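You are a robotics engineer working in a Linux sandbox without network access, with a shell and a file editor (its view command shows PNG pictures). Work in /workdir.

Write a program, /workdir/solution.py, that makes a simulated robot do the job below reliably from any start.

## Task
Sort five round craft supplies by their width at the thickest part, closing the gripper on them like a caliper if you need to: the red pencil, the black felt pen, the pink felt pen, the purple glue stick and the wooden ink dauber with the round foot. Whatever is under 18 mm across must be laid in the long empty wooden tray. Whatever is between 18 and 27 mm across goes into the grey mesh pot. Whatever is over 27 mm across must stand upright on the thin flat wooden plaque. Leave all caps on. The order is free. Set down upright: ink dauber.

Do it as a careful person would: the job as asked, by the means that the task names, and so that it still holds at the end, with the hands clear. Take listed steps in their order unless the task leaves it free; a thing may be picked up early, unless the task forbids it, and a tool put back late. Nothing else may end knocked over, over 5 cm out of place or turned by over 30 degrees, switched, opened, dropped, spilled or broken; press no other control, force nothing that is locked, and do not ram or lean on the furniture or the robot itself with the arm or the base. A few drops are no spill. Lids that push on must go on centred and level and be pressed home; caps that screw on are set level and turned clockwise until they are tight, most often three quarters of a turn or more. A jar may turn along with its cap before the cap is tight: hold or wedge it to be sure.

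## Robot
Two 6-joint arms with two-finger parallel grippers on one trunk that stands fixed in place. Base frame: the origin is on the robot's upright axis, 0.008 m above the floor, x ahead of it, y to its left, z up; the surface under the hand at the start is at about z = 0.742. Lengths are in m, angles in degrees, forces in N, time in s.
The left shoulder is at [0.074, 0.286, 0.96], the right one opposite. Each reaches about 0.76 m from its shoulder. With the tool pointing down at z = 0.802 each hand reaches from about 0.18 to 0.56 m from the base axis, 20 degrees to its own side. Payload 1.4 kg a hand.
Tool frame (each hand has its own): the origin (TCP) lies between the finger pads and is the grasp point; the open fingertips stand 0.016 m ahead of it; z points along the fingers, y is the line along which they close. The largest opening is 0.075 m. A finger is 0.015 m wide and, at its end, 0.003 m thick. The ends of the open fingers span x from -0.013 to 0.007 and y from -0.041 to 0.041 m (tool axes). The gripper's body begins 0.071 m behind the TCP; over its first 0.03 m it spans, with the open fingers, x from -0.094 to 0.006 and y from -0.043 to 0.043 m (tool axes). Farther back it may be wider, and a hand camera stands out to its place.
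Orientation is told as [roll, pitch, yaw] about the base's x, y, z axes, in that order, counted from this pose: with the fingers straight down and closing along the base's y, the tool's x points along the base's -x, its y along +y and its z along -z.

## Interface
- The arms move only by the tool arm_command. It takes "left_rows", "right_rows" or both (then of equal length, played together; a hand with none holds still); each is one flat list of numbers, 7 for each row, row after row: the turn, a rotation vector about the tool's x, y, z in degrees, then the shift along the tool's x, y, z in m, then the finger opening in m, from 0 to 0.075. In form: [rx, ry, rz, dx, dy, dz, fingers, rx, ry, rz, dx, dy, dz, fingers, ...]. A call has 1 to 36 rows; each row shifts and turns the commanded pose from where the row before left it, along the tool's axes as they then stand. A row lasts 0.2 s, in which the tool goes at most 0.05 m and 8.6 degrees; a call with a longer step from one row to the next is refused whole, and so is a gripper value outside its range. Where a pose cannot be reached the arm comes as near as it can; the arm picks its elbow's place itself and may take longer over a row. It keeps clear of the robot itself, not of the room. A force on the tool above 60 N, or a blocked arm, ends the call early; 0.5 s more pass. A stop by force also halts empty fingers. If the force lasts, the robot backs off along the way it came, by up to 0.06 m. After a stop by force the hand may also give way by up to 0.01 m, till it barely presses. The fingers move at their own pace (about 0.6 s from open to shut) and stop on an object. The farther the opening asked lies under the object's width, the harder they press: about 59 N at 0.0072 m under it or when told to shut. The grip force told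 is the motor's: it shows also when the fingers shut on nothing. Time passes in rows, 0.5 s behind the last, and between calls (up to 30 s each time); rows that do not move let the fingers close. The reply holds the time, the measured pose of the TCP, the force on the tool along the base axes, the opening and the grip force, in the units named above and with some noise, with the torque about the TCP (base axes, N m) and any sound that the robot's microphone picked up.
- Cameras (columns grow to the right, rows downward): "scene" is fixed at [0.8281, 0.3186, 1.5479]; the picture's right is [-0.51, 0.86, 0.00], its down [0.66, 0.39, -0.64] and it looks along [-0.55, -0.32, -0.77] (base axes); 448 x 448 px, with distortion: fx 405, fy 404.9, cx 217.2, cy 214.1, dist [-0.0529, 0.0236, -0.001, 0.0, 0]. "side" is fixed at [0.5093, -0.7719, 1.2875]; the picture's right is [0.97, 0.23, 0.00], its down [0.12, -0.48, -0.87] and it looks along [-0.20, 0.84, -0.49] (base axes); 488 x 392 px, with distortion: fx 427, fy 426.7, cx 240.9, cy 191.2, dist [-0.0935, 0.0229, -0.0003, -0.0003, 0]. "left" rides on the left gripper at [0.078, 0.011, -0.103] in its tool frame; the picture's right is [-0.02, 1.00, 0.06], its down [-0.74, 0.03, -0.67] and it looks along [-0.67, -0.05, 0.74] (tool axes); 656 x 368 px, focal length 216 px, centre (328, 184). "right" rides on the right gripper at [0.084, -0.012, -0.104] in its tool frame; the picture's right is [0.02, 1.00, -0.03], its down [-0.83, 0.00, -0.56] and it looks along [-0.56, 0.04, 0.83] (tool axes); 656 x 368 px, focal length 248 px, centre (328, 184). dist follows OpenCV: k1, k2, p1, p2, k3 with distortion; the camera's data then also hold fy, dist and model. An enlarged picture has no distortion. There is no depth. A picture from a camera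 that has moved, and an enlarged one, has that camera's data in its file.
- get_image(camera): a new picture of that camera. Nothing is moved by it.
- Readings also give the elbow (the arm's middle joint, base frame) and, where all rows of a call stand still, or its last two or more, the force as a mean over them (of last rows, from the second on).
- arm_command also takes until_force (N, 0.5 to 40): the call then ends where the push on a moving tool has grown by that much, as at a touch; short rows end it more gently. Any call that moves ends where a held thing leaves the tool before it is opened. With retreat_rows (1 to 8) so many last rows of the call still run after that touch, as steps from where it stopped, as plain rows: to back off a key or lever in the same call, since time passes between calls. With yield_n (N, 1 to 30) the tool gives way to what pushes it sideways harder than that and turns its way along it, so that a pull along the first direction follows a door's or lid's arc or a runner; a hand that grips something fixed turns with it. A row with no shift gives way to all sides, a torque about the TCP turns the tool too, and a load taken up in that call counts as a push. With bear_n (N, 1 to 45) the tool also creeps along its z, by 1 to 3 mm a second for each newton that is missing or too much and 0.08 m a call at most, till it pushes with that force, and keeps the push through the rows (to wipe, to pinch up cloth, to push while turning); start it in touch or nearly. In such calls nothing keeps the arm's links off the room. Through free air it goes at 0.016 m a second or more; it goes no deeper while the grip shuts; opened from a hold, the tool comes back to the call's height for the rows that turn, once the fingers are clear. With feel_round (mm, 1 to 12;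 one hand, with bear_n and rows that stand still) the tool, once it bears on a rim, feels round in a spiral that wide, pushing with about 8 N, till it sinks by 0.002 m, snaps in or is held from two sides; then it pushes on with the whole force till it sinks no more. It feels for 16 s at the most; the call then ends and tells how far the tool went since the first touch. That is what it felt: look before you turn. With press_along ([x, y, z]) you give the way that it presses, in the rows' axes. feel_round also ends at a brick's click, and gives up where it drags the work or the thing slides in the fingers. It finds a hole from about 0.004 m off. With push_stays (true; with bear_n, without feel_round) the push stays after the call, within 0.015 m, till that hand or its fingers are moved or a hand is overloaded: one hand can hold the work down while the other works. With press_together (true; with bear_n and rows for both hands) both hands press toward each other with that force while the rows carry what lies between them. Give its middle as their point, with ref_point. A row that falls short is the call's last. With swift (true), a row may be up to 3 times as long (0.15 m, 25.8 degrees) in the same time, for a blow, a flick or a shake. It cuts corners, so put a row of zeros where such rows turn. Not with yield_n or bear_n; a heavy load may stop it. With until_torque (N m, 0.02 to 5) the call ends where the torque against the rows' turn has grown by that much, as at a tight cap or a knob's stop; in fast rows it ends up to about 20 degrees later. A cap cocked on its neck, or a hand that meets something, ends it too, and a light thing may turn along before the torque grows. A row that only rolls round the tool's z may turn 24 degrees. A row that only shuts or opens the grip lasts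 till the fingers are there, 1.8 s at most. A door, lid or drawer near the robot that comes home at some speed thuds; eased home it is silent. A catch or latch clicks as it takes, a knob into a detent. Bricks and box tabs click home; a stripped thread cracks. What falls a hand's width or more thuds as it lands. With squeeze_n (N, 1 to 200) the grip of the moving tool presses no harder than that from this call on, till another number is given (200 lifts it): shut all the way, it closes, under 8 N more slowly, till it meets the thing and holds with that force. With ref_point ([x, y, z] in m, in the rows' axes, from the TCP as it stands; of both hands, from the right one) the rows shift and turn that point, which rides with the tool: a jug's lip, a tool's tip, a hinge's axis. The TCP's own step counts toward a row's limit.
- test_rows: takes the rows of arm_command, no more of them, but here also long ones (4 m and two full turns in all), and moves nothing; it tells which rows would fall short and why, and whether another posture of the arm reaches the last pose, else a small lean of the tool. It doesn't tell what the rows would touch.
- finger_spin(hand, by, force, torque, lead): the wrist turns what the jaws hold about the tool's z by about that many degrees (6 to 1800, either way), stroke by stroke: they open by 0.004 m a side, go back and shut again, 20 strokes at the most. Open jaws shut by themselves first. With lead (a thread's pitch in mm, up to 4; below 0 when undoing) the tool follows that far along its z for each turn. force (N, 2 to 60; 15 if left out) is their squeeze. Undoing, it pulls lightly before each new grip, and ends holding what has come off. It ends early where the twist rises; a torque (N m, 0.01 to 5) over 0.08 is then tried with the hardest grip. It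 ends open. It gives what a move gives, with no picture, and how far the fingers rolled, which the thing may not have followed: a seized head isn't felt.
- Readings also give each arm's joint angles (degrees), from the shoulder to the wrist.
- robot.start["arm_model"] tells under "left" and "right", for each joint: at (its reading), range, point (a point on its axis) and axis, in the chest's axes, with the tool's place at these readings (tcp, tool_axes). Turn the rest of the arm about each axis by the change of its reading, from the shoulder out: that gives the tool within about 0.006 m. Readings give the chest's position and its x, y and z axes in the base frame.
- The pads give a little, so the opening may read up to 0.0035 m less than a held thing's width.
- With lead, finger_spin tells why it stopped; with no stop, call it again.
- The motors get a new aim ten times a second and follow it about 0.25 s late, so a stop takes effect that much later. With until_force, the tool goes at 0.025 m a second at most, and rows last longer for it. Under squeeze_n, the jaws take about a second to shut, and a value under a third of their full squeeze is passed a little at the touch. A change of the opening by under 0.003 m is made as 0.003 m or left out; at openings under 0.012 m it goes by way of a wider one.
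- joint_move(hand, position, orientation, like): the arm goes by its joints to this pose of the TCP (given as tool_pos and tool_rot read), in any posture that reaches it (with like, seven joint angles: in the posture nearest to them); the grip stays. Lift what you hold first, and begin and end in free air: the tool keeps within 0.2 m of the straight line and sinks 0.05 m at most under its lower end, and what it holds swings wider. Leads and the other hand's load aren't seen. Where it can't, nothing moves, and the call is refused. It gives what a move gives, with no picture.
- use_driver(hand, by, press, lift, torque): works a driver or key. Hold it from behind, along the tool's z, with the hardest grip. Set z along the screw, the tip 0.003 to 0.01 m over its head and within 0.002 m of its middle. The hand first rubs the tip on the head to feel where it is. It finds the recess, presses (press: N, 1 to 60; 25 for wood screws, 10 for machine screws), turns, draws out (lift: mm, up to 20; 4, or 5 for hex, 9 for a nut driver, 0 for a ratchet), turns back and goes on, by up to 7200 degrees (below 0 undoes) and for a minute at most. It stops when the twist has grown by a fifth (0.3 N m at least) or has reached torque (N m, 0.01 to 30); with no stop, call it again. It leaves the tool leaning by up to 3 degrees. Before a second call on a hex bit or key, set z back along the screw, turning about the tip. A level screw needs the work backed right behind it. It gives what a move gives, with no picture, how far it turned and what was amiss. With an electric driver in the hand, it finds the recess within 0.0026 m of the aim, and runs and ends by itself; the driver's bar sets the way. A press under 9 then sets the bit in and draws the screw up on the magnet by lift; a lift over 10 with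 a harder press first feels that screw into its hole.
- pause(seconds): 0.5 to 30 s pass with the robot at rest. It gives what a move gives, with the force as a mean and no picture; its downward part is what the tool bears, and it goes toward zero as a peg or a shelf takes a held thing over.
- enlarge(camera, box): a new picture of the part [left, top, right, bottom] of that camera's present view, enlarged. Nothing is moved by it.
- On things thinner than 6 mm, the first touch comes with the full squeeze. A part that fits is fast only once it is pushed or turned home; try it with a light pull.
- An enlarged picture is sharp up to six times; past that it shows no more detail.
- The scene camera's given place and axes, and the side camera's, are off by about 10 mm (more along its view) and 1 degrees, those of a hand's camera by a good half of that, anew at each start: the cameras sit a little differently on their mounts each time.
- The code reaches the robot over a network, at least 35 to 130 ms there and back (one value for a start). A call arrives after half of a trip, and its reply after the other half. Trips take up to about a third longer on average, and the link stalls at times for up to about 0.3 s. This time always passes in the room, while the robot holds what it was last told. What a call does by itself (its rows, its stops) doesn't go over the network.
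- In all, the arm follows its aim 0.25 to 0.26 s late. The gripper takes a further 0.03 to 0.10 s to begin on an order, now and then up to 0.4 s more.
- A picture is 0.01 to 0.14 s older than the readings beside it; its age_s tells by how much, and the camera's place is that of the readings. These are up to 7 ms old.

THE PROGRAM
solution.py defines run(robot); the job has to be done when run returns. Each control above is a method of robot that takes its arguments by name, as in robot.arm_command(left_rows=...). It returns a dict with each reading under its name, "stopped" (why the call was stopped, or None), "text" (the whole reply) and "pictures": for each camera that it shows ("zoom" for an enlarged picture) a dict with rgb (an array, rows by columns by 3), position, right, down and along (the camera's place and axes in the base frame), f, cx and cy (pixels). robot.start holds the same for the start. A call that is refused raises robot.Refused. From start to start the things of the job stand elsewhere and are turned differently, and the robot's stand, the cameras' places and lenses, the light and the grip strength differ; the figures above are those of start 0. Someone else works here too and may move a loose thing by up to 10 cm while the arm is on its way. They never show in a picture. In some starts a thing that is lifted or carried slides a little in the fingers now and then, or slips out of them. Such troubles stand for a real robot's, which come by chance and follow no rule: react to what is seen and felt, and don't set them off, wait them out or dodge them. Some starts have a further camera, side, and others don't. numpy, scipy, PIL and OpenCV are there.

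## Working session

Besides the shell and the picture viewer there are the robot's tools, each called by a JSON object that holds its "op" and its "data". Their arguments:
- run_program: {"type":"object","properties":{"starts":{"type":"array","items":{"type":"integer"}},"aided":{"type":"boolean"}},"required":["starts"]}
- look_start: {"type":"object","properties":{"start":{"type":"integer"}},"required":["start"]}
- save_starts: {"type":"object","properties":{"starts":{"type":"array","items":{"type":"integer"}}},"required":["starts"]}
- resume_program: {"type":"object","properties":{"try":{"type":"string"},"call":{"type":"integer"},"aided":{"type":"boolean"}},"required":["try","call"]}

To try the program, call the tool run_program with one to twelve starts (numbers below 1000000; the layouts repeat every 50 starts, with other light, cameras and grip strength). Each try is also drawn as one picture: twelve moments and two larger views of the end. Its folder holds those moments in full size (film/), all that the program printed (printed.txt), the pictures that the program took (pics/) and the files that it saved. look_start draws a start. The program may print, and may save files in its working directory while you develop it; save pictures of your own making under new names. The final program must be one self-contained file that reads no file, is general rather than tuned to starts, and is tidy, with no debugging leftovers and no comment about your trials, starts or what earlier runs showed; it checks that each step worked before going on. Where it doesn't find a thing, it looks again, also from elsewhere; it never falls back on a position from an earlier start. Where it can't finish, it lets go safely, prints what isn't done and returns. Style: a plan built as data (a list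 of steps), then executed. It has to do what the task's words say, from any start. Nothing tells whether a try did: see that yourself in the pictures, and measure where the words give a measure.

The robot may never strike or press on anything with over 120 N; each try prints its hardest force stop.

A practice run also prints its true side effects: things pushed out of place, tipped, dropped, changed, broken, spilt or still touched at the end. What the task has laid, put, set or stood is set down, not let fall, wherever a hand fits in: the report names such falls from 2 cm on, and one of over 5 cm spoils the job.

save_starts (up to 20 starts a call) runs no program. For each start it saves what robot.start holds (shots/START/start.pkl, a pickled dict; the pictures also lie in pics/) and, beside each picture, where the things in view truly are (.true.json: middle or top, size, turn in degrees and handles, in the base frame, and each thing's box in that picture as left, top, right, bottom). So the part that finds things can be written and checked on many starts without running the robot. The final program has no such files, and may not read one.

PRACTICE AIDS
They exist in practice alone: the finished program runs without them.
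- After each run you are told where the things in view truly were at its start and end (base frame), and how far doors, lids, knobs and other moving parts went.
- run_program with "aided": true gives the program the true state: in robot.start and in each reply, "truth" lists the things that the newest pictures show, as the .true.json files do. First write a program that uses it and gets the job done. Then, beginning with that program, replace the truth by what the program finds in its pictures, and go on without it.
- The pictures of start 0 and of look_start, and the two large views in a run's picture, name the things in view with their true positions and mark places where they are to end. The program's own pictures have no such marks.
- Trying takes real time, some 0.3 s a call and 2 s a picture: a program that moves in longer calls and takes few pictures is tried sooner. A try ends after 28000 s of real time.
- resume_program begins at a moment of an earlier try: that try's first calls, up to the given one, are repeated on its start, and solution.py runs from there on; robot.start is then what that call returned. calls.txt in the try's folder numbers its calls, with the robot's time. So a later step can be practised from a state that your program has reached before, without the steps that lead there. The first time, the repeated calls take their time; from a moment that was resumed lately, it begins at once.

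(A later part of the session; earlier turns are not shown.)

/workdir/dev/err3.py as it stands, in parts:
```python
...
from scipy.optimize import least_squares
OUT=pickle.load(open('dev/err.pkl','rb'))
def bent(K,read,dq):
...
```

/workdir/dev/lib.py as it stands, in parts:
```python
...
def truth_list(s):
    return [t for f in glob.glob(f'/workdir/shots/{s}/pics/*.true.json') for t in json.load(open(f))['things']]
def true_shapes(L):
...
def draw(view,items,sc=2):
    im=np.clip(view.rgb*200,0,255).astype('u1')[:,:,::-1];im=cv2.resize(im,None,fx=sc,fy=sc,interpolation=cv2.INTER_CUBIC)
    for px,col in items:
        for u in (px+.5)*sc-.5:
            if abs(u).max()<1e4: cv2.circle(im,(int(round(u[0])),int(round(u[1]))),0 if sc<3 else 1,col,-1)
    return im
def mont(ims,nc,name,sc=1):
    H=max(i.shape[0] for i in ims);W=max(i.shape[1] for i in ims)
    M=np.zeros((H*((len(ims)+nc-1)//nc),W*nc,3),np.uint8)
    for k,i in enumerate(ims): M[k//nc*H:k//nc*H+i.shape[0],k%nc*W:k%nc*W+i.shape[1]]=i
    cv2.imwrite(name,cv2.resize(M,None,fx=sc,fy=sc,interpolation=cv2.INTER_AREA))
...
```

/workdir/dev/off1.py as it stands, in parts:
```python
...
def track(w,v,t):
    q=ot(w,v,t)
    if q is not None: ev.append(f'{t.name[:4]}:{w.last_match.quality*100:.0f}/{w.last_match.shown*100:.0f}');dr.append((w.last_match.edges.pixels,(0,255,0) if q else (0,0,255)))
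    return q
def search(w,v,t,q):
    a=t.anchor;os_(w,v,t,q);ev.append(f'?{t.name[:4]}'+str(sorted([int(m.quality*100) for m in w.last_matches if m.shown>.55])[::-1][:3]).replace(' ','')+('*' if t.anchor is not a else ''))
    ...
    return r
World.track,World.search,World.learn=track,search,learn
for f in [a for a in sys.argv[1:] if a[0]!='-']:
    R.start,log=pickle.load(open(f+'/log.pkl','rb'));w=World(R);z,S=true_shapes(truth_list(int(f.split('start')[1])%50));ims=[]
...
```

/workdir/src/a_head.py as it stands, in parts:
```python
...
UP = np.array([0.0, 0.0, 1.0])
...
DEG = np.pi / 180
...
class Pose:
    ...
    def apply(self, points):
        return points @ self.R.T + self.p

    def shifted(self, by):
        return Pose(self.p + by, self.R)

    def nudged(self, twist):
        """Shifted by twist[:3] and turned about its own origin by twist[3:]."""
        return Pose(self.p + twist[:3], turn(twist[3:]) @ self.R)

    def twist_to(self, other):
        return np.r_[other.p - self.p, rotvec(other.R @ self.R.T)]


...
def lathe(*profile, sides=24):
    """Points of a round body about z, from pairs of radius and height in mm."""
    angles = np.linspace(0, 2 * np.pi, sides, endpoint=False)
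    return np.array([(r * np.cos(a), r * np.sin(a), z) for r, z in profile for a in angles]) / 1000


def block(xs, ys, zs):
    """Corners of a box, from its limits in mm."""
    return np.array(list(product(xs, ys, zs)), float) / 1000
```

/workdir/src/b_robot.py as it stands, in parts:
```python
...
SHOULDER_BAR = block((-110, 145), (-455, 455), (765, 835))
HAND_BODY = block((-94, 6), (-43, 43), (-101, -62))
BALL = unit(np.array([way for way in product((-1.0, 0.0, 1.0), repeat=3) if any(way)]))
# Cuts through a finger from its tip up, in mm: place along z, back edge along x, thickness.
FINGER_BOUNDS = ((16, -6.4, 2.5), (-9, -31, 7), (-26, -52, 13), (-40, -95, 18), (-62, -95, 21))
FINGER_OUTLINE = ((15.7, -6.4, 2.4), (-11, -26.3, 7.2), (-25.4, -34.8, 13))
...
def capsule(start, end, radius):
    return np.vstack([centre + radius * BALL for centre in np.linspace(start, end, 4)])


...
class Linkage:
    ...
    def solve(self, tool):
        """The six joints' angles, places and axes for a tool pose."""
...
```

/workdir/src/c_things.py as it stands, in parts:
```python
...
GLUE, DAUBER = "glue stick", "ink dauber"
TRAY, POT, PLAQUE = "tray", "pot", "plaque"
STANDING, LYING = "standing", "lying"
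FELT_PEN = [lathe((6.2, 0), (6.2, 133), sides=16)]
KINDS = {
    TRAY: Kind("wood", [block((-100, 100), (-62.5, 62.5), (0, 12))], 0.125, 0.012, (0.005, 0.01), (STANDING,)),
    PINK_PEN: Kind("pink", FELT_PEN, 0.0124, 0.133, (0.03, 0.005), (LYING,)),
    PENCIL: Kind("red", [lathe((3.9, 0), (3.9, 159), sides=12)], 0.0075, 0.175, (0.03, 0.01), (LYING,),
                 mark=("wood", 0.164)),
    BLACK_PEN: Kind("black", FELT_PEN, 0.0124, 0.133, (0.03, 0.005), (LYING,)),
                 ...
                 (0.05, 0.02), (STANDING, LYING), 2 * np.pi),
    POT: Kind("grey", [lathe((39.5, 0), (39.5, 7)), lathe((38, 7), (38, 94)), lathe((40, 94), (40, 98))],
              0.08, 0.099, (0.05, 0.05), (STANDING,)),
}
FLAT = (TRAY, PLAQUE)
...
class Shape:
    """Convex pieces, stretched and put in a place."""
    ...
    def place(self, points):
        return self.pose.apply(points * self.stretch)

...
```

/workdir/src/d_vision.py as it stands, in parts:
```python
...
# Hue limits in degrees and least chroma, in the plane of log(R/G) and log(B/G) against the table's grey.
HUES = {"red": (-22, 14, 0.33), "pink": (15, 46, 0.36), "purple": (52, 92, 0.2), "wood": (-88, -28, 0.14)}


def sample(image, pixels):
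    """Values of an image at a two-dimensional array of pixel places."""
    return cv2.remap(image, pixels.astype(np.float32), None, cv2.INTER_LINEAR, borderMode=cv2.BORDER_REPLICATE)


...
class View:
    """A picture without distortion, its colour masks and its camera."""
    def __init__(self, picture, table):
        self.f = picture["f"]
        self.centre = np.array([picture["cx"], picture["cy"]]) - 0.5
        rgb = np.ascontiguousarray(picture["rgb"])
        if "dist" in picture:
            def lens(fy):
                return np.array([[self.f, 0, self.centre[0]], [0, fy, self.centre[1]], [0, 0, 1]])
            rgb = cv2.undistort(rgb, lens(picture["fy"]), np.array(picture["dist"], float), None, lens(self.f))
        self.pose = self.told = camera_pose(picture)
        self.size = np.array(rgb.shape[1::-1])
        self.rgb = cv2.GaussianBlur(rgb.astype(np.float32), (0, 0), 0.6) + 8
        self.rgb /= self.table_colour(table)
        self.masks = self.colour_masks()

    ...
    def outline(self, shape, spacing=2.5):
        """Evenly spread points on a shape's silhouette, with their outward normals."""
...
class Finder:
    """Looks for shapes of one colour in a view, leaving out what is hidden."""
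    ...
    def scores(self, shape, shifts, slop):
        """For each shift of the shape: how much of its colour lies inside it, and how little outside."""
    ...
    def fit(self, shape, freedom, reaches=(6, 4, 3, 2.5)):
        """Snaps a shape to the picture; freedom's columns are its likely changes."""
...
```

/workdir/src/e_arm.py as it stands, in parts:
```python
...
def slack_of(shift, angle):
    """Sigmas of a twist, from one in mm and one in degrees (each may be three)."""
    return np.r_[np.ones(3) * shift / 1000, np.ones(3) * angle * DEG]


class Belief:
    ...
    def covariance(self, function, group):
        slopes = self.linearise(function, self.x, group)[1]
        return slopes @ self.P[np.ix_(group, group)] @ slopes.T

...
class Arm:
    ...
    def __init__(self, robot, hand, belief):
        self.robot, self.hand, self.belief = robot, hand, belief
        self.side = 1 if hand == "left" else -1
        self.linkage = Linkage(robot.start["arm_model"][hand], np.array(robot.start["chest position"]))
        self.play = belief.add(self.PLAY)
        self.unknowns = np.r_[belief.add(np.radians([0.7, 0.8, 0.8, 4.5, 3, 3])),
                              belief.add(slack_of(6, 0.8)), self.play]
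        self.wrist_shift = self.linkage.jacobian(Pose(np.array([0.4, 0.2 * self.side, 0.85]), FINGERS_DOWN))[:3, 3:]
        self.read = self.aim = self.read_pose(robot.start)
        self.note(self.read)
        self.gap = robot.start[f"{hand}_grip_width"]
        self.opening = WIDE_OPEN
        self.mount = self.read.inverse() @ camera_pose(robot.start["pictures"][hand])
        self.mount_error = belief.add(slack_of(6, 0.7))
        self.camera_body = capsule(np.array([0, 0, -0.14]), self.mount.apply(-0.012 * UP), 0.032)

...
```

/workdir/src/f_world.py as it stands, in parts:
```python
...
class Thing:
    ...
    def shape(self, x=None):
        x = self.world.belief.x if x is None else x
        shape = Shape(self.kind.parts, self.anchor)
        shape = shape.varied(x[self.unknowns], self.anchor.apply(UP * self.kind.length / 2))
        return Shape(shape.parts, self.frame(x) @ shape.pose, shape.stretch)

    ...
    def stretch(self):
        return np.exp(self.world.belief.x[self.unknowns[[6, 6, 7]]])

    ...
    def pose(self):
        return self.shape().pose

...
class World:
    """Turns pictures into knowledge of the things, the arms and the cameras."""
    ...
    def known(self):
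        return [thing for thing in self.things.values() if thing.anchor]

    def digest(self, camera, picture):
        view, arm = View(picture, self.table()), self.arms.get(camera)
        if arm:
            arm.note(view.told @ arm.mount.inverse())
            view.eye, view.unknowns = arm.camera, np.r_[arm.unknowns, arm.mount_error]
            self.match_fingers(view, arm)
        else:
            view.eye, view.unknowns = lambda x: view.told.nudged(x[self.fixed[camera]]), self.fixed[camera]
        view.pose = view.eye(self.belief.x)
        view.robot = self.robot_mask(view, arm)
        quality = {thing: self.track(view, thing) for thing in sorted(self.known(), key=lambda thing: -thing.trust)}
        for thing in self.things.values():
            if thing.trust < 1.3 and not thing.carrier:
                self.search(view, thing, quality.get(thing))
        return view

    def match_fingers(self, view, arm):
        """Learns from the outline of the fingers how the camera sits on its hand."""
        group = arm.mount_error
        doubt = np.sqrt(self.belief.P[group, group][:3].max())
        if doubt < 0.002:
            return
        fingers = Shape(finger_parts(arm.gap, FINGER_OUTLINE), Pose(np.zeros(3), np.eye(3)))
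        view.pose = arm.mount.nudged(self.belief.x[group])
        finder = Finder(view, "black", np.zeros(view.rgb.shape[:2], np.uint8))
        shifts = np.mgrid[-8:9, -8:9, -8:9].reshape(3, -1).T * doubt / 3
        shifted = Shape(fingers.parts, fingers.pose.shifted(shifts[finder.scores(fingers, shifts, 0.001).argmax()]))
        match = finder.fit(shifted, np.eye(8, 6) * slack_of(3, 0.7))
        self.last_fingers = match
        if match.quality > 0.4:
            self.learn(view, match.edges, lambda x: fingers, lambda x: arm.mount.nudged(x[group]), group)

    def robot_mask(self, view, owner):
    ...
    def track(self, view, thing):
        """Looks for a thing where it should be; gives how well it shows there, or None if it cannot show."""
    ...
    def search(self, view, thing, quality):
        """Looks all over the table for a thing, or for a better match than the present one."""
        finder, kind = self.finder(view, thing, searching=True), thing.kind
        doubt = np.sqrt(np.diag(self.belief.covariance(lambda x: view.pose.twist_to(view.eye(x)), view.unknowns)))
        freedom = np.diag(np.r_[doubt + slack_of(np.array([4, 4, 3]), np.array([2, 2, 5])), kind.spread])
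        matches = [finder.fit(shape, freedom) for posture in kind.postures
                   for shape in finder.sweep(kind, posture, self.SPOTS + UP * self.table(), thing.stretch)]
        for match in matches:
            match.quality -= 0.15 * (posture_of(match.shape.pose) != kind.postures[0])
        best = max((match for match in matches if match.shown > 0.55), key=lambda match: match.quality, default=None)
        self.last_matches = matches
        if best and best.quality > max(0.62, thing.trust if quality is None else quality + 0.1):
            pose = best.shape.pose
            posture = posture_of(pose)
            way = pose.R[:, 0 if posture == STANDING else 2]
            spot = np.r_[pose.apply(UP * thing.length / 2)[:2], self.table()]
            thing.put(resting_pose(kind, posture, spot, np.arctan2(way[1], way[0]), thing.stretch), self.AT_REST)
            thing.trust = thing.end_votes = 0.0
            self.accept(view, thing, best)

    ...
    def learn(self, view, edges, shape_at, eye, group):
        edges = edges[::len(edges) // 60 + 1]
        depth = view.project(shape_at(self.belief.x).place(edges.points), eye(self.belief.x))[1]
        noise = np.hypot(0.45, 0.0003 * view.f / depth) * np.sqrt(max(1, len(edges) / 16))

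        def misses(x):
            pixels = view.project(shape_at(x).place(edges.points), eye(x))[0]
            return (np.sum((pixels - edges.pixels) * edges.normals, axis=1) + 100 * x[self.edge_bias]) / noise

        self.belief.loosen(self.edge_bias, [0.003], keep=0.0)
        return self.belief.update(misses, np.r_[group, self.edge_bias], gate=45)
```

```bash
cd /workdir; export OMP_NUM_THREADS=1; cat > dev/t3.py <<'E'
exec(open('/workdir/dev/lib.py').read())
from scipy.optimize import least_squares
for f in sorted(glob.glob('runs/006_start*')):
    st,log=pickle.load(open(f+'/log.pkl','rb'));z,S=true_shapes(truth_list(int(f.split('start')[1])%50))
    for name,pic in [('scene0',st['pictures']['scene']),('scene',log[0][1]),('side',log[1][1])]:
        v=View(pic,z);H=np.zeros(v.rgb.shape[:2],'u1');tw=np.zeros(7);f0=v.f
        for ps in range(3):
            M={}
            for n,sh in S.items():
                if n in(POT,GLUE): continue
                F=Finder(v,KINDS[n].colour,H);s2=sh
                if ps==0:
                    g=np.mgrid[-.06:.061:.003,-.06:.061:.003,0:1].reshape(3,-1).T;s2=Shape(sh.parts,sh.pose.shifted(g[F.scores(sh,g,.003).argmax()]),sh.stretch)
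                m=F.fit(s2,np.diag([.01,.01,.01,.06,.06,.1,.005,.005]))
                if m.quality>.6 and m.shown>.3: M[n]=m
            def res(tw):
                v.pose=v.told.nudged(tw[:6]);v.f=f0*(1+tw[6])
                return np.concatenate([F.misses(S[n],m.edges)*np.sqrt(min(1,30/len(m.edges))) for n,m in M.items()]+[tw/[.05,.05,.05,.2,.2,.2,.001]])
            r=least_squares(res,tw,loss='soft_l1');tw=r.x;res(tw)
        print(f[-2:],name,tw[:6]/slack_of(1,1),' '.join(f'{n[:4]}{m.quality*100:.0f} {np.mean(F.misses(S[n],m.edges)):.2f}±{np.std(F.misses(S[n],m.edges)):.2f}' for n,m in M.items()))
E
python dev/t3.py
```

```text
50 scene0 [-0.3  1.  18.8  0.7 -0.8 -0.6] tray96 0.45±0.37 plaq90 -0.40±0.43 red 100 0.03±0.58 pink93 0.00±0.27 blac100 0.12±0.21 ink 100 -0.21±0.34
50 scene [ 1.   1.9 19.9  0.7 -0.7 -0.6] tray97 0.56±0.40 plaq91 -0.48±0.41 red 100 0.07±0.67 pink100 0.00±0.14 blac100 0.11±0.25 ink 100 -0.27±0.32
50 side [13.9 12.   8.8  0.2 -0.4 -0.5] tray93 0.35±0.37 red 92 0.31±0.25 pink93 -0.11±0.29 blac100 -0.14±0.27 ink 100 0.09±0.29
52 scene0 [  4.6 -15.9  -3.1   0.2   0.    0.3] tray95 0.25±0.58 plaq98 -0.12±0.24 red 97 0.11±0.86 pink94 -0.08±0.53 blac100 0.08±0.19 ink 85 0.10±0.30
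52 scene [  3.3 -12.1  -4.8   0.    0.    0.5] tray94 0.37±0.61 plaq100 -0.18±0.49 red 95 0.10±0.82 pink87 -0.03±0.44 blac100 0.12±0.24 ink 90 -0.13±0.73
52 side [3.  5.3 4.7 0.5 0.1 0.6] tray79 0.39±0.24 plaq99 0.07±0.26 red 100 -0.13±0.42 pink100 -0.10±0.30 blac90 0.11±0.24 ink 98 0.25±0.41
54 scene0 [  4.4 -13.4  12.1   0.3  -0.7   0.1] tray92 0.14±0.44 plaq71 0.44±0.66 red 100 0.01±0.55 pink93 0.37±0.56 blac84 -0.06±0.41 ink 74 0.03±0.47
54 scene [ 13.4 -17.   23.8   0.9  -0.6  -0.3] tray88 0.28±0.55 plaq76 0.54±0.62 red 100 -0.01±0.62 pink90 0.48±0.61 blac84 -0.10±0.39 ink 92 -0.01±0.25
54 side [-21.1 -11.1   7.   -0.9  -0.2   0.1] tray95 0.39±0.20 plaq69 0.88±0.87 red 76 -0.07±0.60 pink99 0.36±0.33 blac98 0.30±0.23 ink 93 0.20±0.42
58 scene0 [  0.4 -13.2  -2.1  -0.1   0.9  -0.5] tray98 0.27±0.45 plaq94 0.86±0.45 red 100 0.11±0.68 pink100 0.13±0.51 ink 84 0.16±0.44
58 scene [ -2.9 -13.5  -4.   -0.2   0.8  -0.5] tray97 0.43±0.42 plaq92 0.76±0.56 red 100 0.16±0.79 pink100 0.40±0.72 blac98 0.12±0.28 ink 82 0.10±0.47
58 side [ 0.2  8.3 11.1  0.  -0.2 -0.6] tray92 0.09±0.48 red 93 0.21±0.69 pink96 0.02±0.45 blac95 -0.10±0.34 ink 93 -0.00±0.48
61 scene0 [ 2.   7.3 -5.1 -0.3  0.1  0.8] tray85 0.33±0.82 plaq98 -0.42±0.48 red 100 -0.04±0.30 pink98 -0.06±0.27 blac100 0.07±0.47 ink 100 -0.21±0.65
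61 scene [ 2.7 10.2 -5.8 -0.4  0.2  0.8] tray80 0.43±0.91 plaq97 -0.36±0.47 red 100 -0.07±0.31 pink100 -0.05±0.25 blac98 0.13±0.46 ink 100 -0.19±0.65
61 side [  4.1  -9.2 -13.3   1.   -0.7   0.5] plaq90 0.01±0.39 ink 85 0.24±0.64
63 scene0 [ 18.2 -21.3  28.3   1.9   0.3  -0.6] plaq92 0.53±0.60 red 69 0.12±0.47 pink78 0.17±0.84 blac62 -1.75±2.24 ink 79 -0.00±0.46
63 scene [18.7 -2.9  4.   0.4  0.9 -0.1] tray91 0.30±0.74 plaq98 0.53±0.54 red 80 0.45±0.55 pink91 -0.01±0.54 blac100 0.07±0.15 ink 86 0.08±0.42
63 side [-1.7  0.1  5.4  0.2 -0.1 -0. ] tray79 0.67±0.92 plaq88 0.74±0.81 red 85 0.48±1.18 pink94 -0.06±0.42 blac100 0.03±0.30
67 scene0 [ 2.7  8.5 11.5 -0.5  0.  -0.2] tray100 0.32±0.28 plaq98 -0.02±0.59 red 100 0.03±0.20 pink100 0.16±0.39 blac100 0.28±0.29 ink 100 -0.24±0.40
67 scene [ 5.3 14.6 15.  -0.8  0.1 -0.1] tray99 0.33±0.27 plaq98 0.13±0.45 red 100 0.03±0.16 pink100 0.08±0.43 blac100 0.29±0.27 ink 100 -0.13±0.36
67 side [ 7.1 -7.2  4.4  0.3 -0.1  0.4] tray85 0.33±0.24 plaq68 0.13±0.35 red 98 0.18±0.19 pink93 0.01±0.31 blac100 0.23±0.24 ink 86 0.17±0.45
71 scene0 [ 12.5 -15.6  -7.3   1.1  -0.    0.1] tray100 0.59±0.40 plaq92 0.10±0.36 red 63 -0.24±0.32 pink94 -0.16±0.45 blac100 0.05±0.27 ink 88 0.14±0.25
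71 scene [ 16.7 -15.2 -10.7   1.    0.3   0. ] tray100 0.61±0.49 plaq98 0.33±0.51 red 71 -0.15±0.22 pink87 -0.14±0.48 blac100 0.05±0.27 ink 88 0.03±0.43
71 side [ -3.2 -22.3  17.5  -0.3   0.5   0.2] tray92 0.40±0.43 plaq98 0.34±0.49 red 89 0.17±0.34 pink91 -0.00±0.39 blac95 0.19±0.29 ink 95 0.18±0.49
```

```bash
cd /workdir; export OMP_NUM_THREADS=1; python - <<'E'
p='/workdir/src/f_world.py';s=open(p).read()
s=s.replace("np.hypot(0.45, 0.0003 * view.f / depth) * np.sqrt(max(1, len(edges) / 16))","np.hypot(view.noise, 0.0003 * view.f / depth) * np.sqrt(max(1, len(edges) / 12))")
s=s.replace("self.edge_bias, [0.003]","self.edge_bias, [0.005]")
s=s.replace('''        view.robot = self.robot_mask(view, arm)
        quality = {thing: self.track(view, thing) for thing in sorted(self.known(), key=lambda thing: -thing.trust)}
''','''        for view.noise in (6.0, 0.7) if self.doubt(view)[3:].max() > 1.2 * DEG else (0.7,):
            view.robot = self.robot_mask(view, arm)
            quality = {thing: self.track(view, thing) for thing in sorted(self.known(), key=lambda one: -one.trust)}
''')
s=s.replace('''        doubt = np.sqrt(np.diag(self.belief.covariance(lambda x: view.pose.twist_to(view.eye(x)), view.unknowns)))
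        freedom = np.diag(np.r_[doubt +''','''        freedom = np.diag(np.r_[self.doubt(view) / 2 +''')
s=s.replace('''    def match_fingers''','''    def doubt(self, view):
        return np.sqrt(np.diag(self.belief.covariance(lambda x: view.pose.twist_to(view.eye(x)), view.unknowns)))

    def match_fingers''')
open(p,'w').write(s)
p='/workdir/src/b_robot.py';s=open(p).read()
s=s.replace("(-62, -95, 21))","(-62, -95, 26))").replace("HAND_BODY = block((-94, 6), (-43, 43), (-101, -62))","HAND_BODY = block((-94, 6), (-48, 48), (-101, -62))")
open(p,'w').write(s)
p='/workdir/dev/off1.py';s=open(p).read()
s=s.replace("    return q\n","""    if q is not None and w.last_match.quality<.72 and v.noise<1:
        m=w.last_match;o=v.outline(m.shape).pixels;c=np.clip(o.mean(0),0,v.size);r=int(np.clip(abs(o-c).max()+8,25,150));im=cv2.copyMakeBorder(draw(v,[(o,(255,0,0)),(m.edges.pixels,(0,255,0))],2),300,300,300,300,0)
        x,y=(c*2+300).astype(int);im=cv2.resize(im[y-2*r:y+2*r,x-2*r:x+2*r],(260,260));cv2.putText(im,f'{f[-2:]} {t.name[:5]} {m.quality:.2f}',(2,14),0,.5,(0,0,255));bad.append(im)
    return q
""").replace("World.track,World.search,World.learn=track","bad=[]\nWorld.track,World.search,World.learn=track")+"if bad: mont(bad[:24],6,'dev/b.png')\n"
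open(p,'w').write(s)
E
python dev/off1.py runs/006_start*
```

```text
Traceback (most recent call last):
  File "/workdir/dev/off1.py", line 29, in <module>
    ev=[];dr=[];w.last_fingers=None;t0=time.time();v=w.digest(cam,pic)
                                                     ~~~~~~~~^^^^^^^^^
  File "/workdir/src/f_world.py", line 81, in digest
    self.match_fingers(view, arm)
    ~~~~~~~~~~~~~~~~~~^^^^^^^^^^^
  File "/workdir/src/f_world.py", line 110, in match_fingers
    self.learn(view, match.edges, lambda x: fingers, lambda x: arm.mount.nudged(x[group]), group)
    ~~~~~~~~~~^^^^^^^^^^^^^^^^^^^^^^^^^^^^^^^^^^^^^^^^^^^^^^^^^^^^^^^^^^^^^^^^^^^^^^^^^^^^^^^^^^^
  File "/workdir/dev/off1.py", line 20, in learn
    r=ol(w,*a)
  File "/workdir/src/f_world.py", line 210, in learn
    noise = np.hypot(view.noise, 0.0003 * view.f / depth) * np.sqrt(max(1, len(edges) / 12))
                     ^^^^^^^^^^
AttributeError: 'View' object has no attribute 'noise'. Did you mean: 'pose'?
```

View /workdir/dev/b.png

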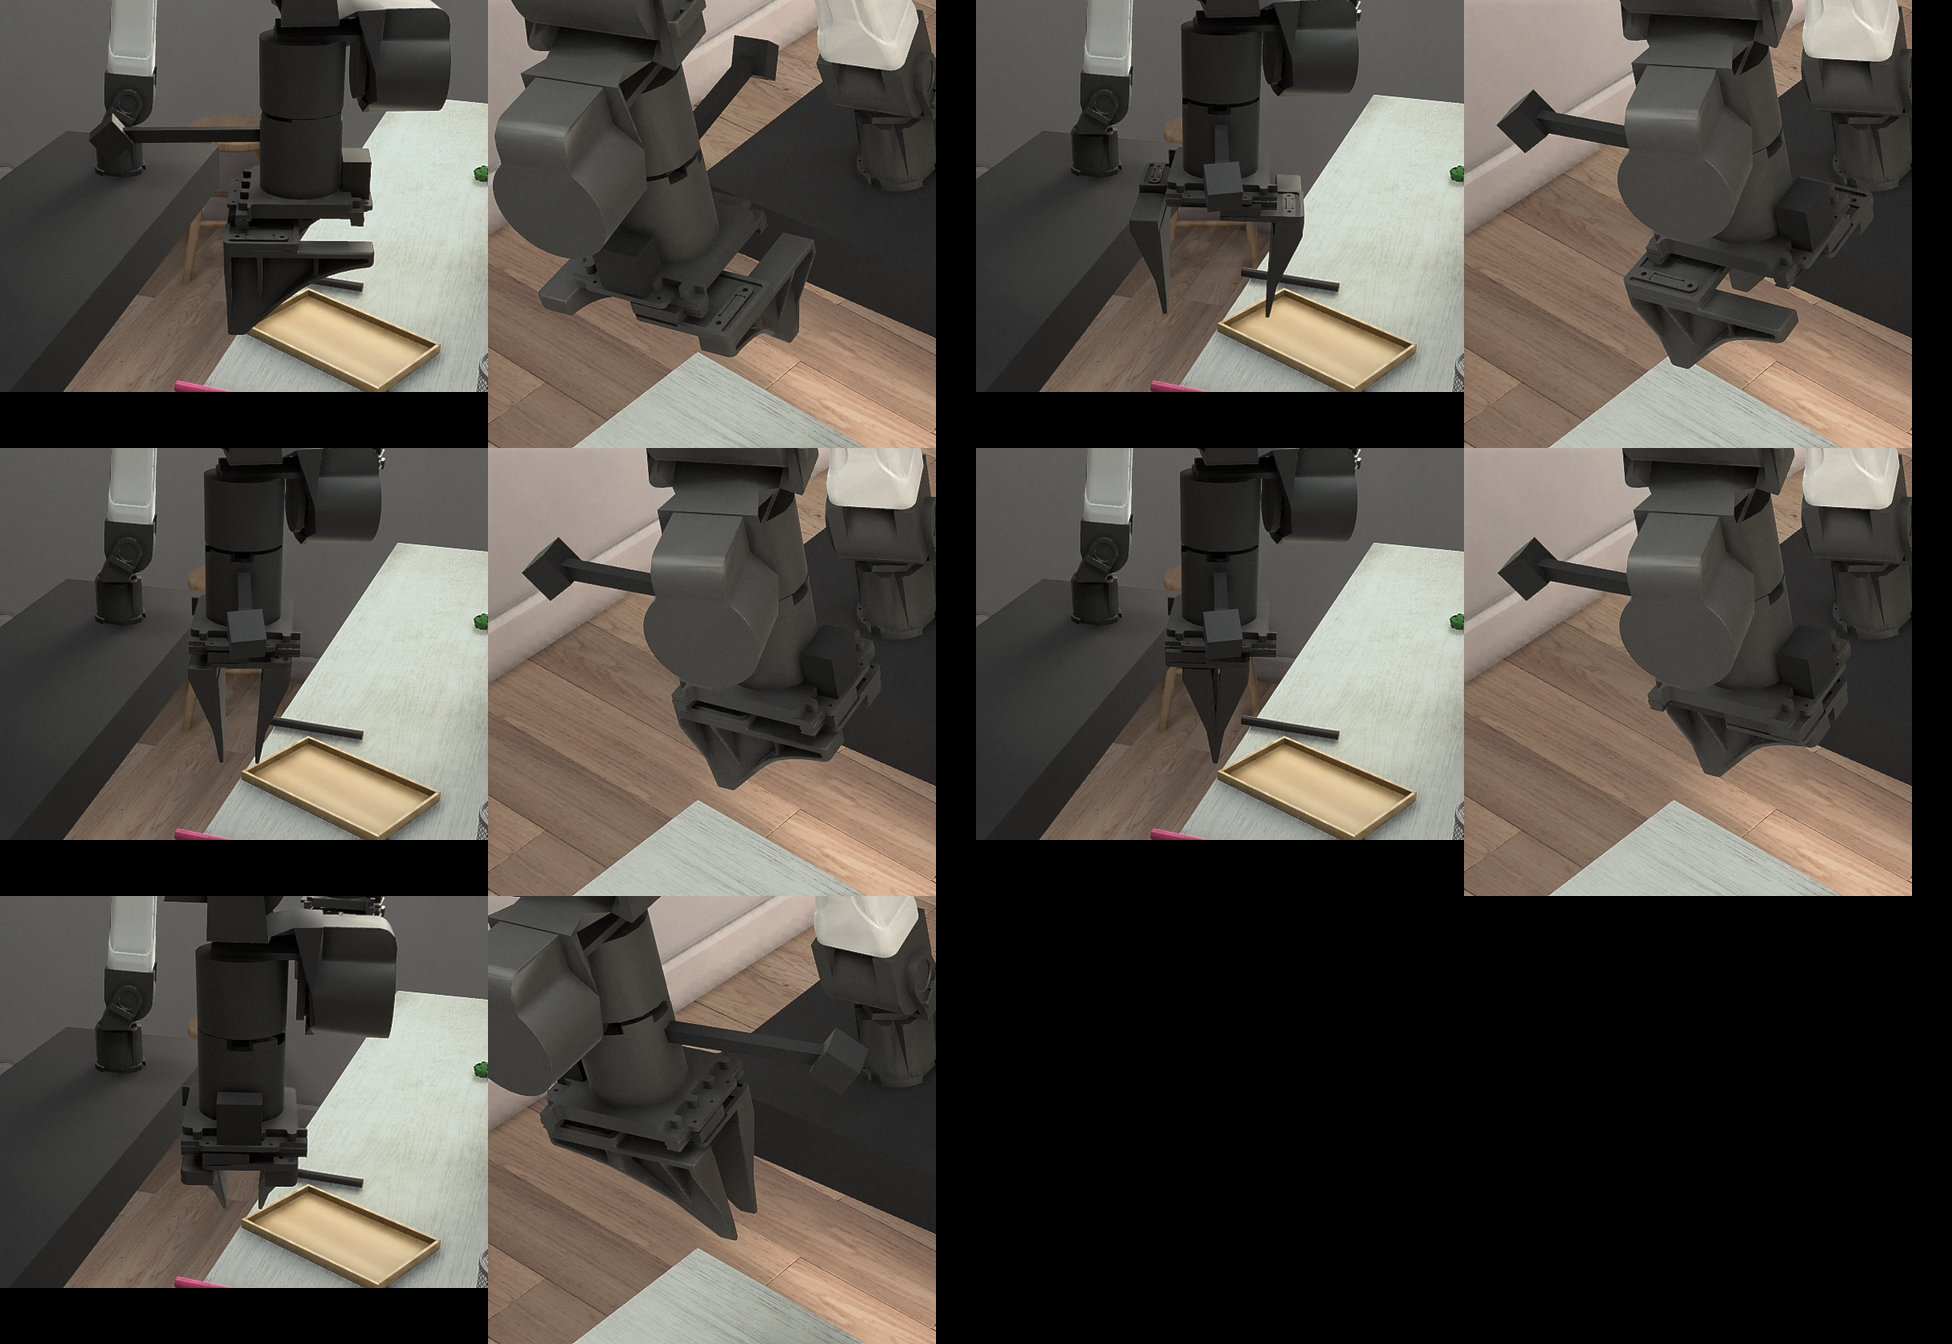

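```bash
cd /workdir; export OMP_NUM_THREADS=1; python - <<'E'
p='/workdir/src/d_vision.py';s=open(p).read()
s=s.replace("        self.size = np.array(rgb.shape[1::-1])\n","        self.size = np.array(rgb.shape[1::-1])\n        self.noise = EDGE_NOISE\n")
s=s.replace('''

def sample(''','''EDGE_NOISE = 0.7


def sample(''',1)
open(p,'w').write(s)
p='/workdir/src/f_world.py';s=open(p).read()
s=s.replace("(6.0, 0.7) if","(8 * EDGE_NOISE, EDGE_NOISE) if").replace("else (0.7,)","else (EDGE_NOISE,)")
open(p,'w').write(s)
p='/workdir/src/e_arm.py';s=open(p).read()
s=s.replace("capsule(np.array([0, 0, -0.14]), self.mount.apply(-0.012 * UP), 0.032)","capsule(np.array([0, 0, -0.115]), self.mount.apply(-0.014 * UP), 0.026)")
open(p,'w').write(s)
E
python dev/off1.py runs/006_start*
```

```text
t50 z-4.3 tray(2.0)-4,-0,-5 pink(2.0)-4,-2,-4 red (1.7)-3,-3,-4 blac(2.0)-4,3,-4 glue(2.0)-2,-3,-3 plaq(2.0)-2,-4,-4 ink (2.0)-2,-4,-5 pot(2.0)-1,-2,-4 | w 23.9/23.8 88.5/86.7 31.7/31.2 64.4/65.0 78.5/75.0 91.9/91.0
t52 z-2.6 tray(2.0)-3,1,-3 pink(2.0)-4,-1,-3 red (2.0)-5,-5,-2 blac(2.0)-3,2,-2 glue(2.0)-2,-2,-2 plaq(2.0)-2,-4,-3 ink (2.0)-3,-3,-3 pot(2.0)-1,-1,-2 | w 24.2/25.0 92.6/91.2 31.4/31.2 64.5/65.0 85.6/82.0 99.0/99.0
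t54 z-5.0 tray(2.0)0,7,-5 pink(2.0)-2,4,-5 red (2.0)-1,0,-5 blac(2.0)-1,10,-5 glue(2.0)-1,1,-5 plaq(2.0)0,2,-5 ink (2.0)-0,2,-5 pot(2.0)2,3,-4 | w 23.0/22.9 84.0/83.4 31.6/31.2 64.1/65.0 85.7/81.0 105.0/103.0
t58 z-4.8 tray(2.0)-2,-1,-5 pink(2.0)-0,-3,-5 red (2.0)-2,-5,-5 blac(2.0)-3,2,-5 glue(2.0)1,-5,-4 plaq(2.0)3,-3,-5 ink (2.0)2,-4,-5 pot(2.0)3,-3,-5 | w 22.8/22.6 83.6/82.3 31.5/31.2 63.9/65.0 78.1/74.0 103.6/104.0
t61 z-1.4 tray(2.0)-1,-0,-2 pink(2.0)-1,-2,-1 red (2.0)0,0,-1 blac(2.0)-1,1,-1 glue(2.0)0,-3,-0 plaq(2.0)-0,-3,-1 ink (2.0)-1,-2,-2 pot(2.0)1,-1,-3 | w 24.1/24.4 90.8/88.9 31.9/31.2 64.4/65.0 83.5/80.8 94.6/99.0
t63 z-5.1 tray(2.0)-4,2,-5 pink(2.0)-4,-1,-5 red (2.0)-3,-6,-5 blac(2.0)-3,4,-5 glue(2.0)-4,-6,-4 plaq(2.0)-1,-4,-5 ink (2.0)-2,-3,-6 pot(2.0)-1,-1,-2 | w 23.3/22.6 83.8/82.3 31.2/31.2 63.7/65.0 82.0/77.9 105.5/99.0
t67 z-2.0 tray(2.0)-1,-0,-2 pink(2.0)-1,-1,-2 red (2.0)-0,-1,-2 blac(2.0)-2,0,-2 glue(2.0)-1,-5,-2 plaq(2.0)0,-4,-2 ink (2.0)0,-3,-2 pot(2.0)2,-2,-2 | w 24.0/24.1 88.4/87.8 31.4/31.2 64.0/65.0 81.5/77.9 98.0/99.0
t71 z-5.0 tray(2.0)-2,2,-6 pink(2.0)-1,-0,-5 red (2.0)2,-1,-5 blac(2.0)-2,4,-5 glue(2.0)-1,-1,-4 plaq(2.0)1,-2,-5 ink (2.0)-1,-3,-6 pot(2.0)1,-1,-5 | w 25.3/25.6 94.8/93.4 31.3/31.2 63.9/65.0 89.7/86.0 95.3/95.0
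```

View /workdir/dev/b.png

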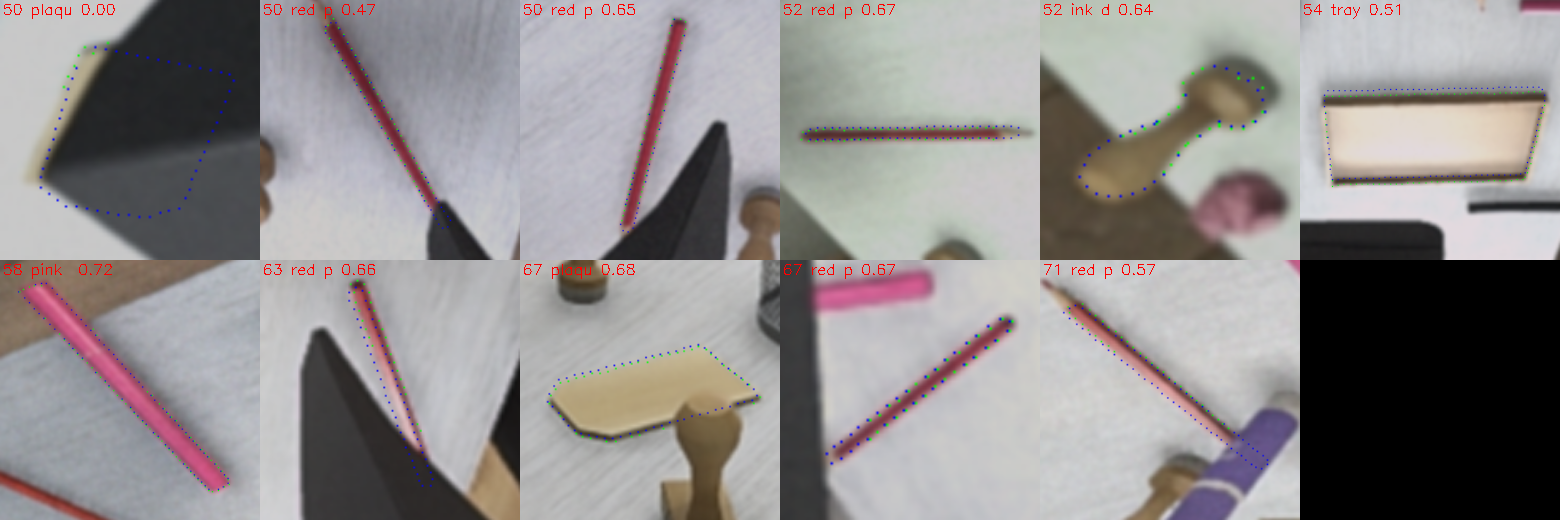

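```bash
cd /workdir; export OMP_NUM_THREADS=1; sed -i 's/"red": (-22, 14, 0.33)/"red": (-22, 21, 0.28)/' src/d_vision.py; cat > dev/t4.py <<'E'
exec(open('/workdir/dev/lib.py').read())
from scipy.optimize import least_squares
OUT=pickle.load(open('dev/err.pkl','rb'));names=list(KINDS)
for (s,h),(D,mount,tm,f) in OUT.items():
    if h=='left': continue
    z,S=true_shapes(truth_list(s));D=[d for d in D if len(d[3])>=4];c=np.array([327.5,183.5])
    sg=np.r_[np.tile([.0005,.0005,.0003,.02,.02,.02,.005,.0005],8),.01,.5];n=len(sg)
    sg[2*8:2*8+2]=.002;sg[8:10]=.001;sg[24:26]=.001
    def one(x,tw,d):
        cam=d[0].nudged(d[1]+tw)@tm;o=[]
        for nm,e in d[3].items():
            e=e[::len(e)//40+1];q=x[names.index(nm)*8:][:8];st=1+q[3:6]
            if nm not in FLAT: st[1]=st[0]
            sh=Shape(None,S[nm].pose.nudged(np.r_[q[:3],0,0,q[6]]),S[nm].stretch*st);L=(sh.place(e.points)-cam.p)@cam.R
            o.append((np.sum((L[:,:2]/L[:,2:]*f*(1+x[-2])+c-e.pixels)*e.normals,1)+x[-1])/.5)
        return np.concatenate(o)
    x=np.zeros(n);T=np.zeros((len(D),6))
    for it in range(4):
        A=np.diag(1/sg**2);b=x/sg**2;keep=[];rr=[]
        for i,d in enumerate(D):
            r=one(x,T[i],d);w=1/np.sqrt(1+r**2/2);rr.append(r)
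            Jx=np.array([one(x+1e-5*e,T[i],d)-r for e in np.eye(n)]).T/1e-5*w[:,None];Jt=np.array([one(x,T[i]+1e-4*e,d)-r for e in np.eye(6)]).T/1e-4*w[:,None];r=r*w
            Q=np.linalg.pinv(Jt);A+=Jx.T@(Jx-Jt@(Q@Jx));b+=Jx.T@(r-Jt@(Q@r));keep.append((Q@Jx,Q@r))
        dx=-np.linalg.solve(A,b);x+=dx
        for i,(a,r) in enumerate(keep): T[i]-=a@dx+r
    print(s,'f%',round(x[-2]*100,2),'bias',round(x[-1],2),'res',np.median(abs(np.concatenate(rr)))*.5,'dT',T.mean(0)[:3]*1000)
    for k,nm in enumerate(names): print('   ',nm.ljust(15),(x[k*8:k*8+3]@S[nm].pose.R*1000),np.ptp(np.vstack(KINDS[nm].parts),axis=0)*S[nm].stretch*1000,np.ptp(np.vstack(KINDS[nm].parts),axis=0)*x[k*8+3:k*8+6]*1000)
E
python dev/t4.py
```

```text
1 f% -0.04 bias -0.04 res 0.18830372069514023 dT [-1.   0.7  0.3]
    tray            [-0.6 -0.5 -0.1] [200. 125.  12.] [-1.3 -3.5 -0.5]
    pink felt pen   [ 0.1 -0.5  0.2] [ 12.4  12.4 133. ] [ 0.1  0.  -0.8]
    red pencil      [ 0.1 -0.7 -0.4] [  7.8   7.8 159. ] [-0.1  0.  -3.6]
    black felt pen  [ 0.  -0.4 -0.4] [ 12.4  12.4 133. ] [-0.5  0.  -1.4]
    glue stick      [ 0.3 -0.7  0. ] [25.6 25.6 79. ] [0.1 0.  0.4]
    plaque          [ 0.5 -0.6  0. ] [100.  56.   4.] [ 0.5 -0.2 -0. ]
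    ink dauber      [-0.2 -0.  -0.3] [31.2 31.2 55.4] [ 0.2  0.  -1.7]
    pot             [-0.6  0.1  0.6] [83. 83. 97.] [ 3.4  0.  -1.4]
3 f% 0.04 bias -0.24 res 0.2015094728332557 dT [-0.5  0.4  0.3]
    tray            [ 0.3  0.3 -0.6] [200. 125.  12.] [-1.4 -1.9 -1. ]
    pink felt pen   [ 0.4 -0.7 -0.3] [ 12.4  12.4 133. ] [0.2 0.  0. ]
    red pencil      [ 0.4 -0.5 -0.4] [  7.8   7.8 159. ] [ 0.2  0.  -3.8]
    black felt pen  [-0.8  0.2  0.1] [ 12.4  12.4 133. ] [-0.4  0.  -0.3]
    glue stick      [ 0.2 -0.1 -0.1] [22.9 22.9 70.5] [0.4 0.  0.3]
    plaque          [ 0.4 -0.4  0.2] [100.  56.   4.] [-1.4 -1.6 -0. ]
    ink dauber      [-0.  -0.5  0.2] [31.2 31.2 55.4] [ 0.4  0.  -2. ]
    pot             [0.3 0.  0.4] [81. 81. 97.] [ 3.6  0.  -0.9]
34 f% 0.26 bias -0.29 res 0.18407953685479767 dT [ 0.1  0.2 -0.8]
    tray            [ 0.2 -0.1 -0.2] [200. 125.  12.] [-2.7  0.2 -0.9]
    pink felt pen   [ 0.1 -0.5  0.1] [ 12.4  12.4 133. ] [ 0.1  0.  -0.6]
    red pencil      [ 0.3  0.1 -0.3] [  7.8   7.8 159. ] [ 0.3  0.  -5.1]
    black felt pen  [-0.4 -0.6  0.4] [ 12.4  12.4 133. ] [-0.4  0.  -0.6]
    glue stick      [-0.1  0.3 -0.3] [22.6 22.6 69.6] [ 0.2  0.  -0.2]
    plaque          [ 0.2  0.  -0. ] [100.  56.   4.] [ 0.7 -0.9 -0. ]
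    ink dauber      [0.2 0.1 0.3] [31.2 31.2 55.4] [ 0.3  0.  -2. ]
    pot             [0.3 0.2 0.2] [ 75.  75. 102.] [ 3.3  0.  -0.6]
```

```bash
cd /workdir; export OMP_NUM_THREADS=1; python - <<'E'
p='/workdir/src/c_things.py';s=open(p).read()
s=s.replace("block((-100, 100), (-62.5, 62.5), (0, 12))], 0.125, 0.012","block((-99, 99), (-61.5, 61.5), (0, 12))], 0.123, 0.012").replace("(3.9, 159)","(3.9, 155)").replace("(6.2, 133)","(6.2, 132.5)").replace('0.164','0.161')
s=s.replace("""[lathe((39.5, 0), (39.5, 7)), lathe((38, 7), (38, 94)), lathe((40, 94), (40, 98))],
              0.08, 0.099""","""[lathe((41, 0), (41, 7)), lathe((39.5, 7), (39.5, 94)), lathe((41.5, 94), (41.5, 98))],
              0.083, 0.099""")
open(p,'w').write(s)
E
cat > dev/t5.py <<'E'
exec(open('/workdir/dev/lib.py').read())
from scipy.optimize import least_squares
log=pickle.load(open('runs/004_start0/log.pkl','rb'));z,S=true_shapes(truth_list(0))
pics=[p for l in log[1:] for p in l['pictures'].values()];ims=[]
for k,n in enumerate((DAUBER,GLUE,POT)):
    for p in pics[2*k:2*k+2]:
        v=View(p,z);F=Finder(v,KINDS[n].colour,np.zeros(v.rgb.shape[:2],'u1'));sh=S[n]
        g=np.mgrid[-.04:.041:.001,-.04:.041:.001,0:1].reshape(3,-1).T;m=F.fit(Shape(sh.parts,sh.pose.shifted(g[F.scores(sh,g,.001).argmax()]),sh.stretch),np.diag([.01,.01,.003,.01,.01,.1,.003,.003]))
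        o=v.outline(m.shape).pixels;ex=v.outline(Shape([lathe((15.3,0),(15.3,9.6))],m.shape.pose)).pixels if n==DAUBER else o[:0]
        im=draw(v,[(o,(255,0,0)),(ex,(0,0,255))],2);c=(o.mean(0)*2).astype(int);ims.append(im[max(0,c[1]-330):c[1]+340,max(0,c[0]-(260 if n==POT else 180)):c[0]+(260 if n==POT else 180)]);print(m.quality,m.shape.stretch.round(3).tolist())
mont([np.hstack([i[:600] for i in ims])],1,'dev/a.png',.8)
E
python dev/t5.py
```

```text
1.0 [1.0, 1.0, 0.998]
0.9282868525896414 [0.999, 0.999, 0.999]
0.9875 [0.993, 0.993, 0.992]
0.96875 [0.991, 0.991, 0.991]
0.2099155 [0.935, 0.935, 0.919]
0.8811475409836066 [0.935, 0.935, 0.919]Traceback (most recent call last):
  File "/workdir/dev/t5.py", line 11, in <module>
    mont([np.hstack([i[:600] for i in ims])],1,'dev/a.png',.8)
          ~~~~~~~~~^^^^^^^^^^^^^^^^^^^^^^^^
    return _nx.concatenate(arrs, 1, dtype=dtype, casting=casting)
           ~~~~~~~~~~~~~~~^^^^^^^^^^^^^^^^^^^^^^^^^^^^^^^^^^^^^^^
ValueError: all the input array dimensions except for the concatenation axis must match exactly, but along dimension 0, the array at index 0 has size 600 and the array at index 4 has size 566
```

```bash
cd /workdir; export OMP_NUM_THREADS=1; sed -i 's/i\[:600\]/cv2.copyMakeBorder(i,0,200,0,0,0)[40:620]/' dev/t5.py; python dev/t5.py >/dev/null
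```

```text
(no output)
```

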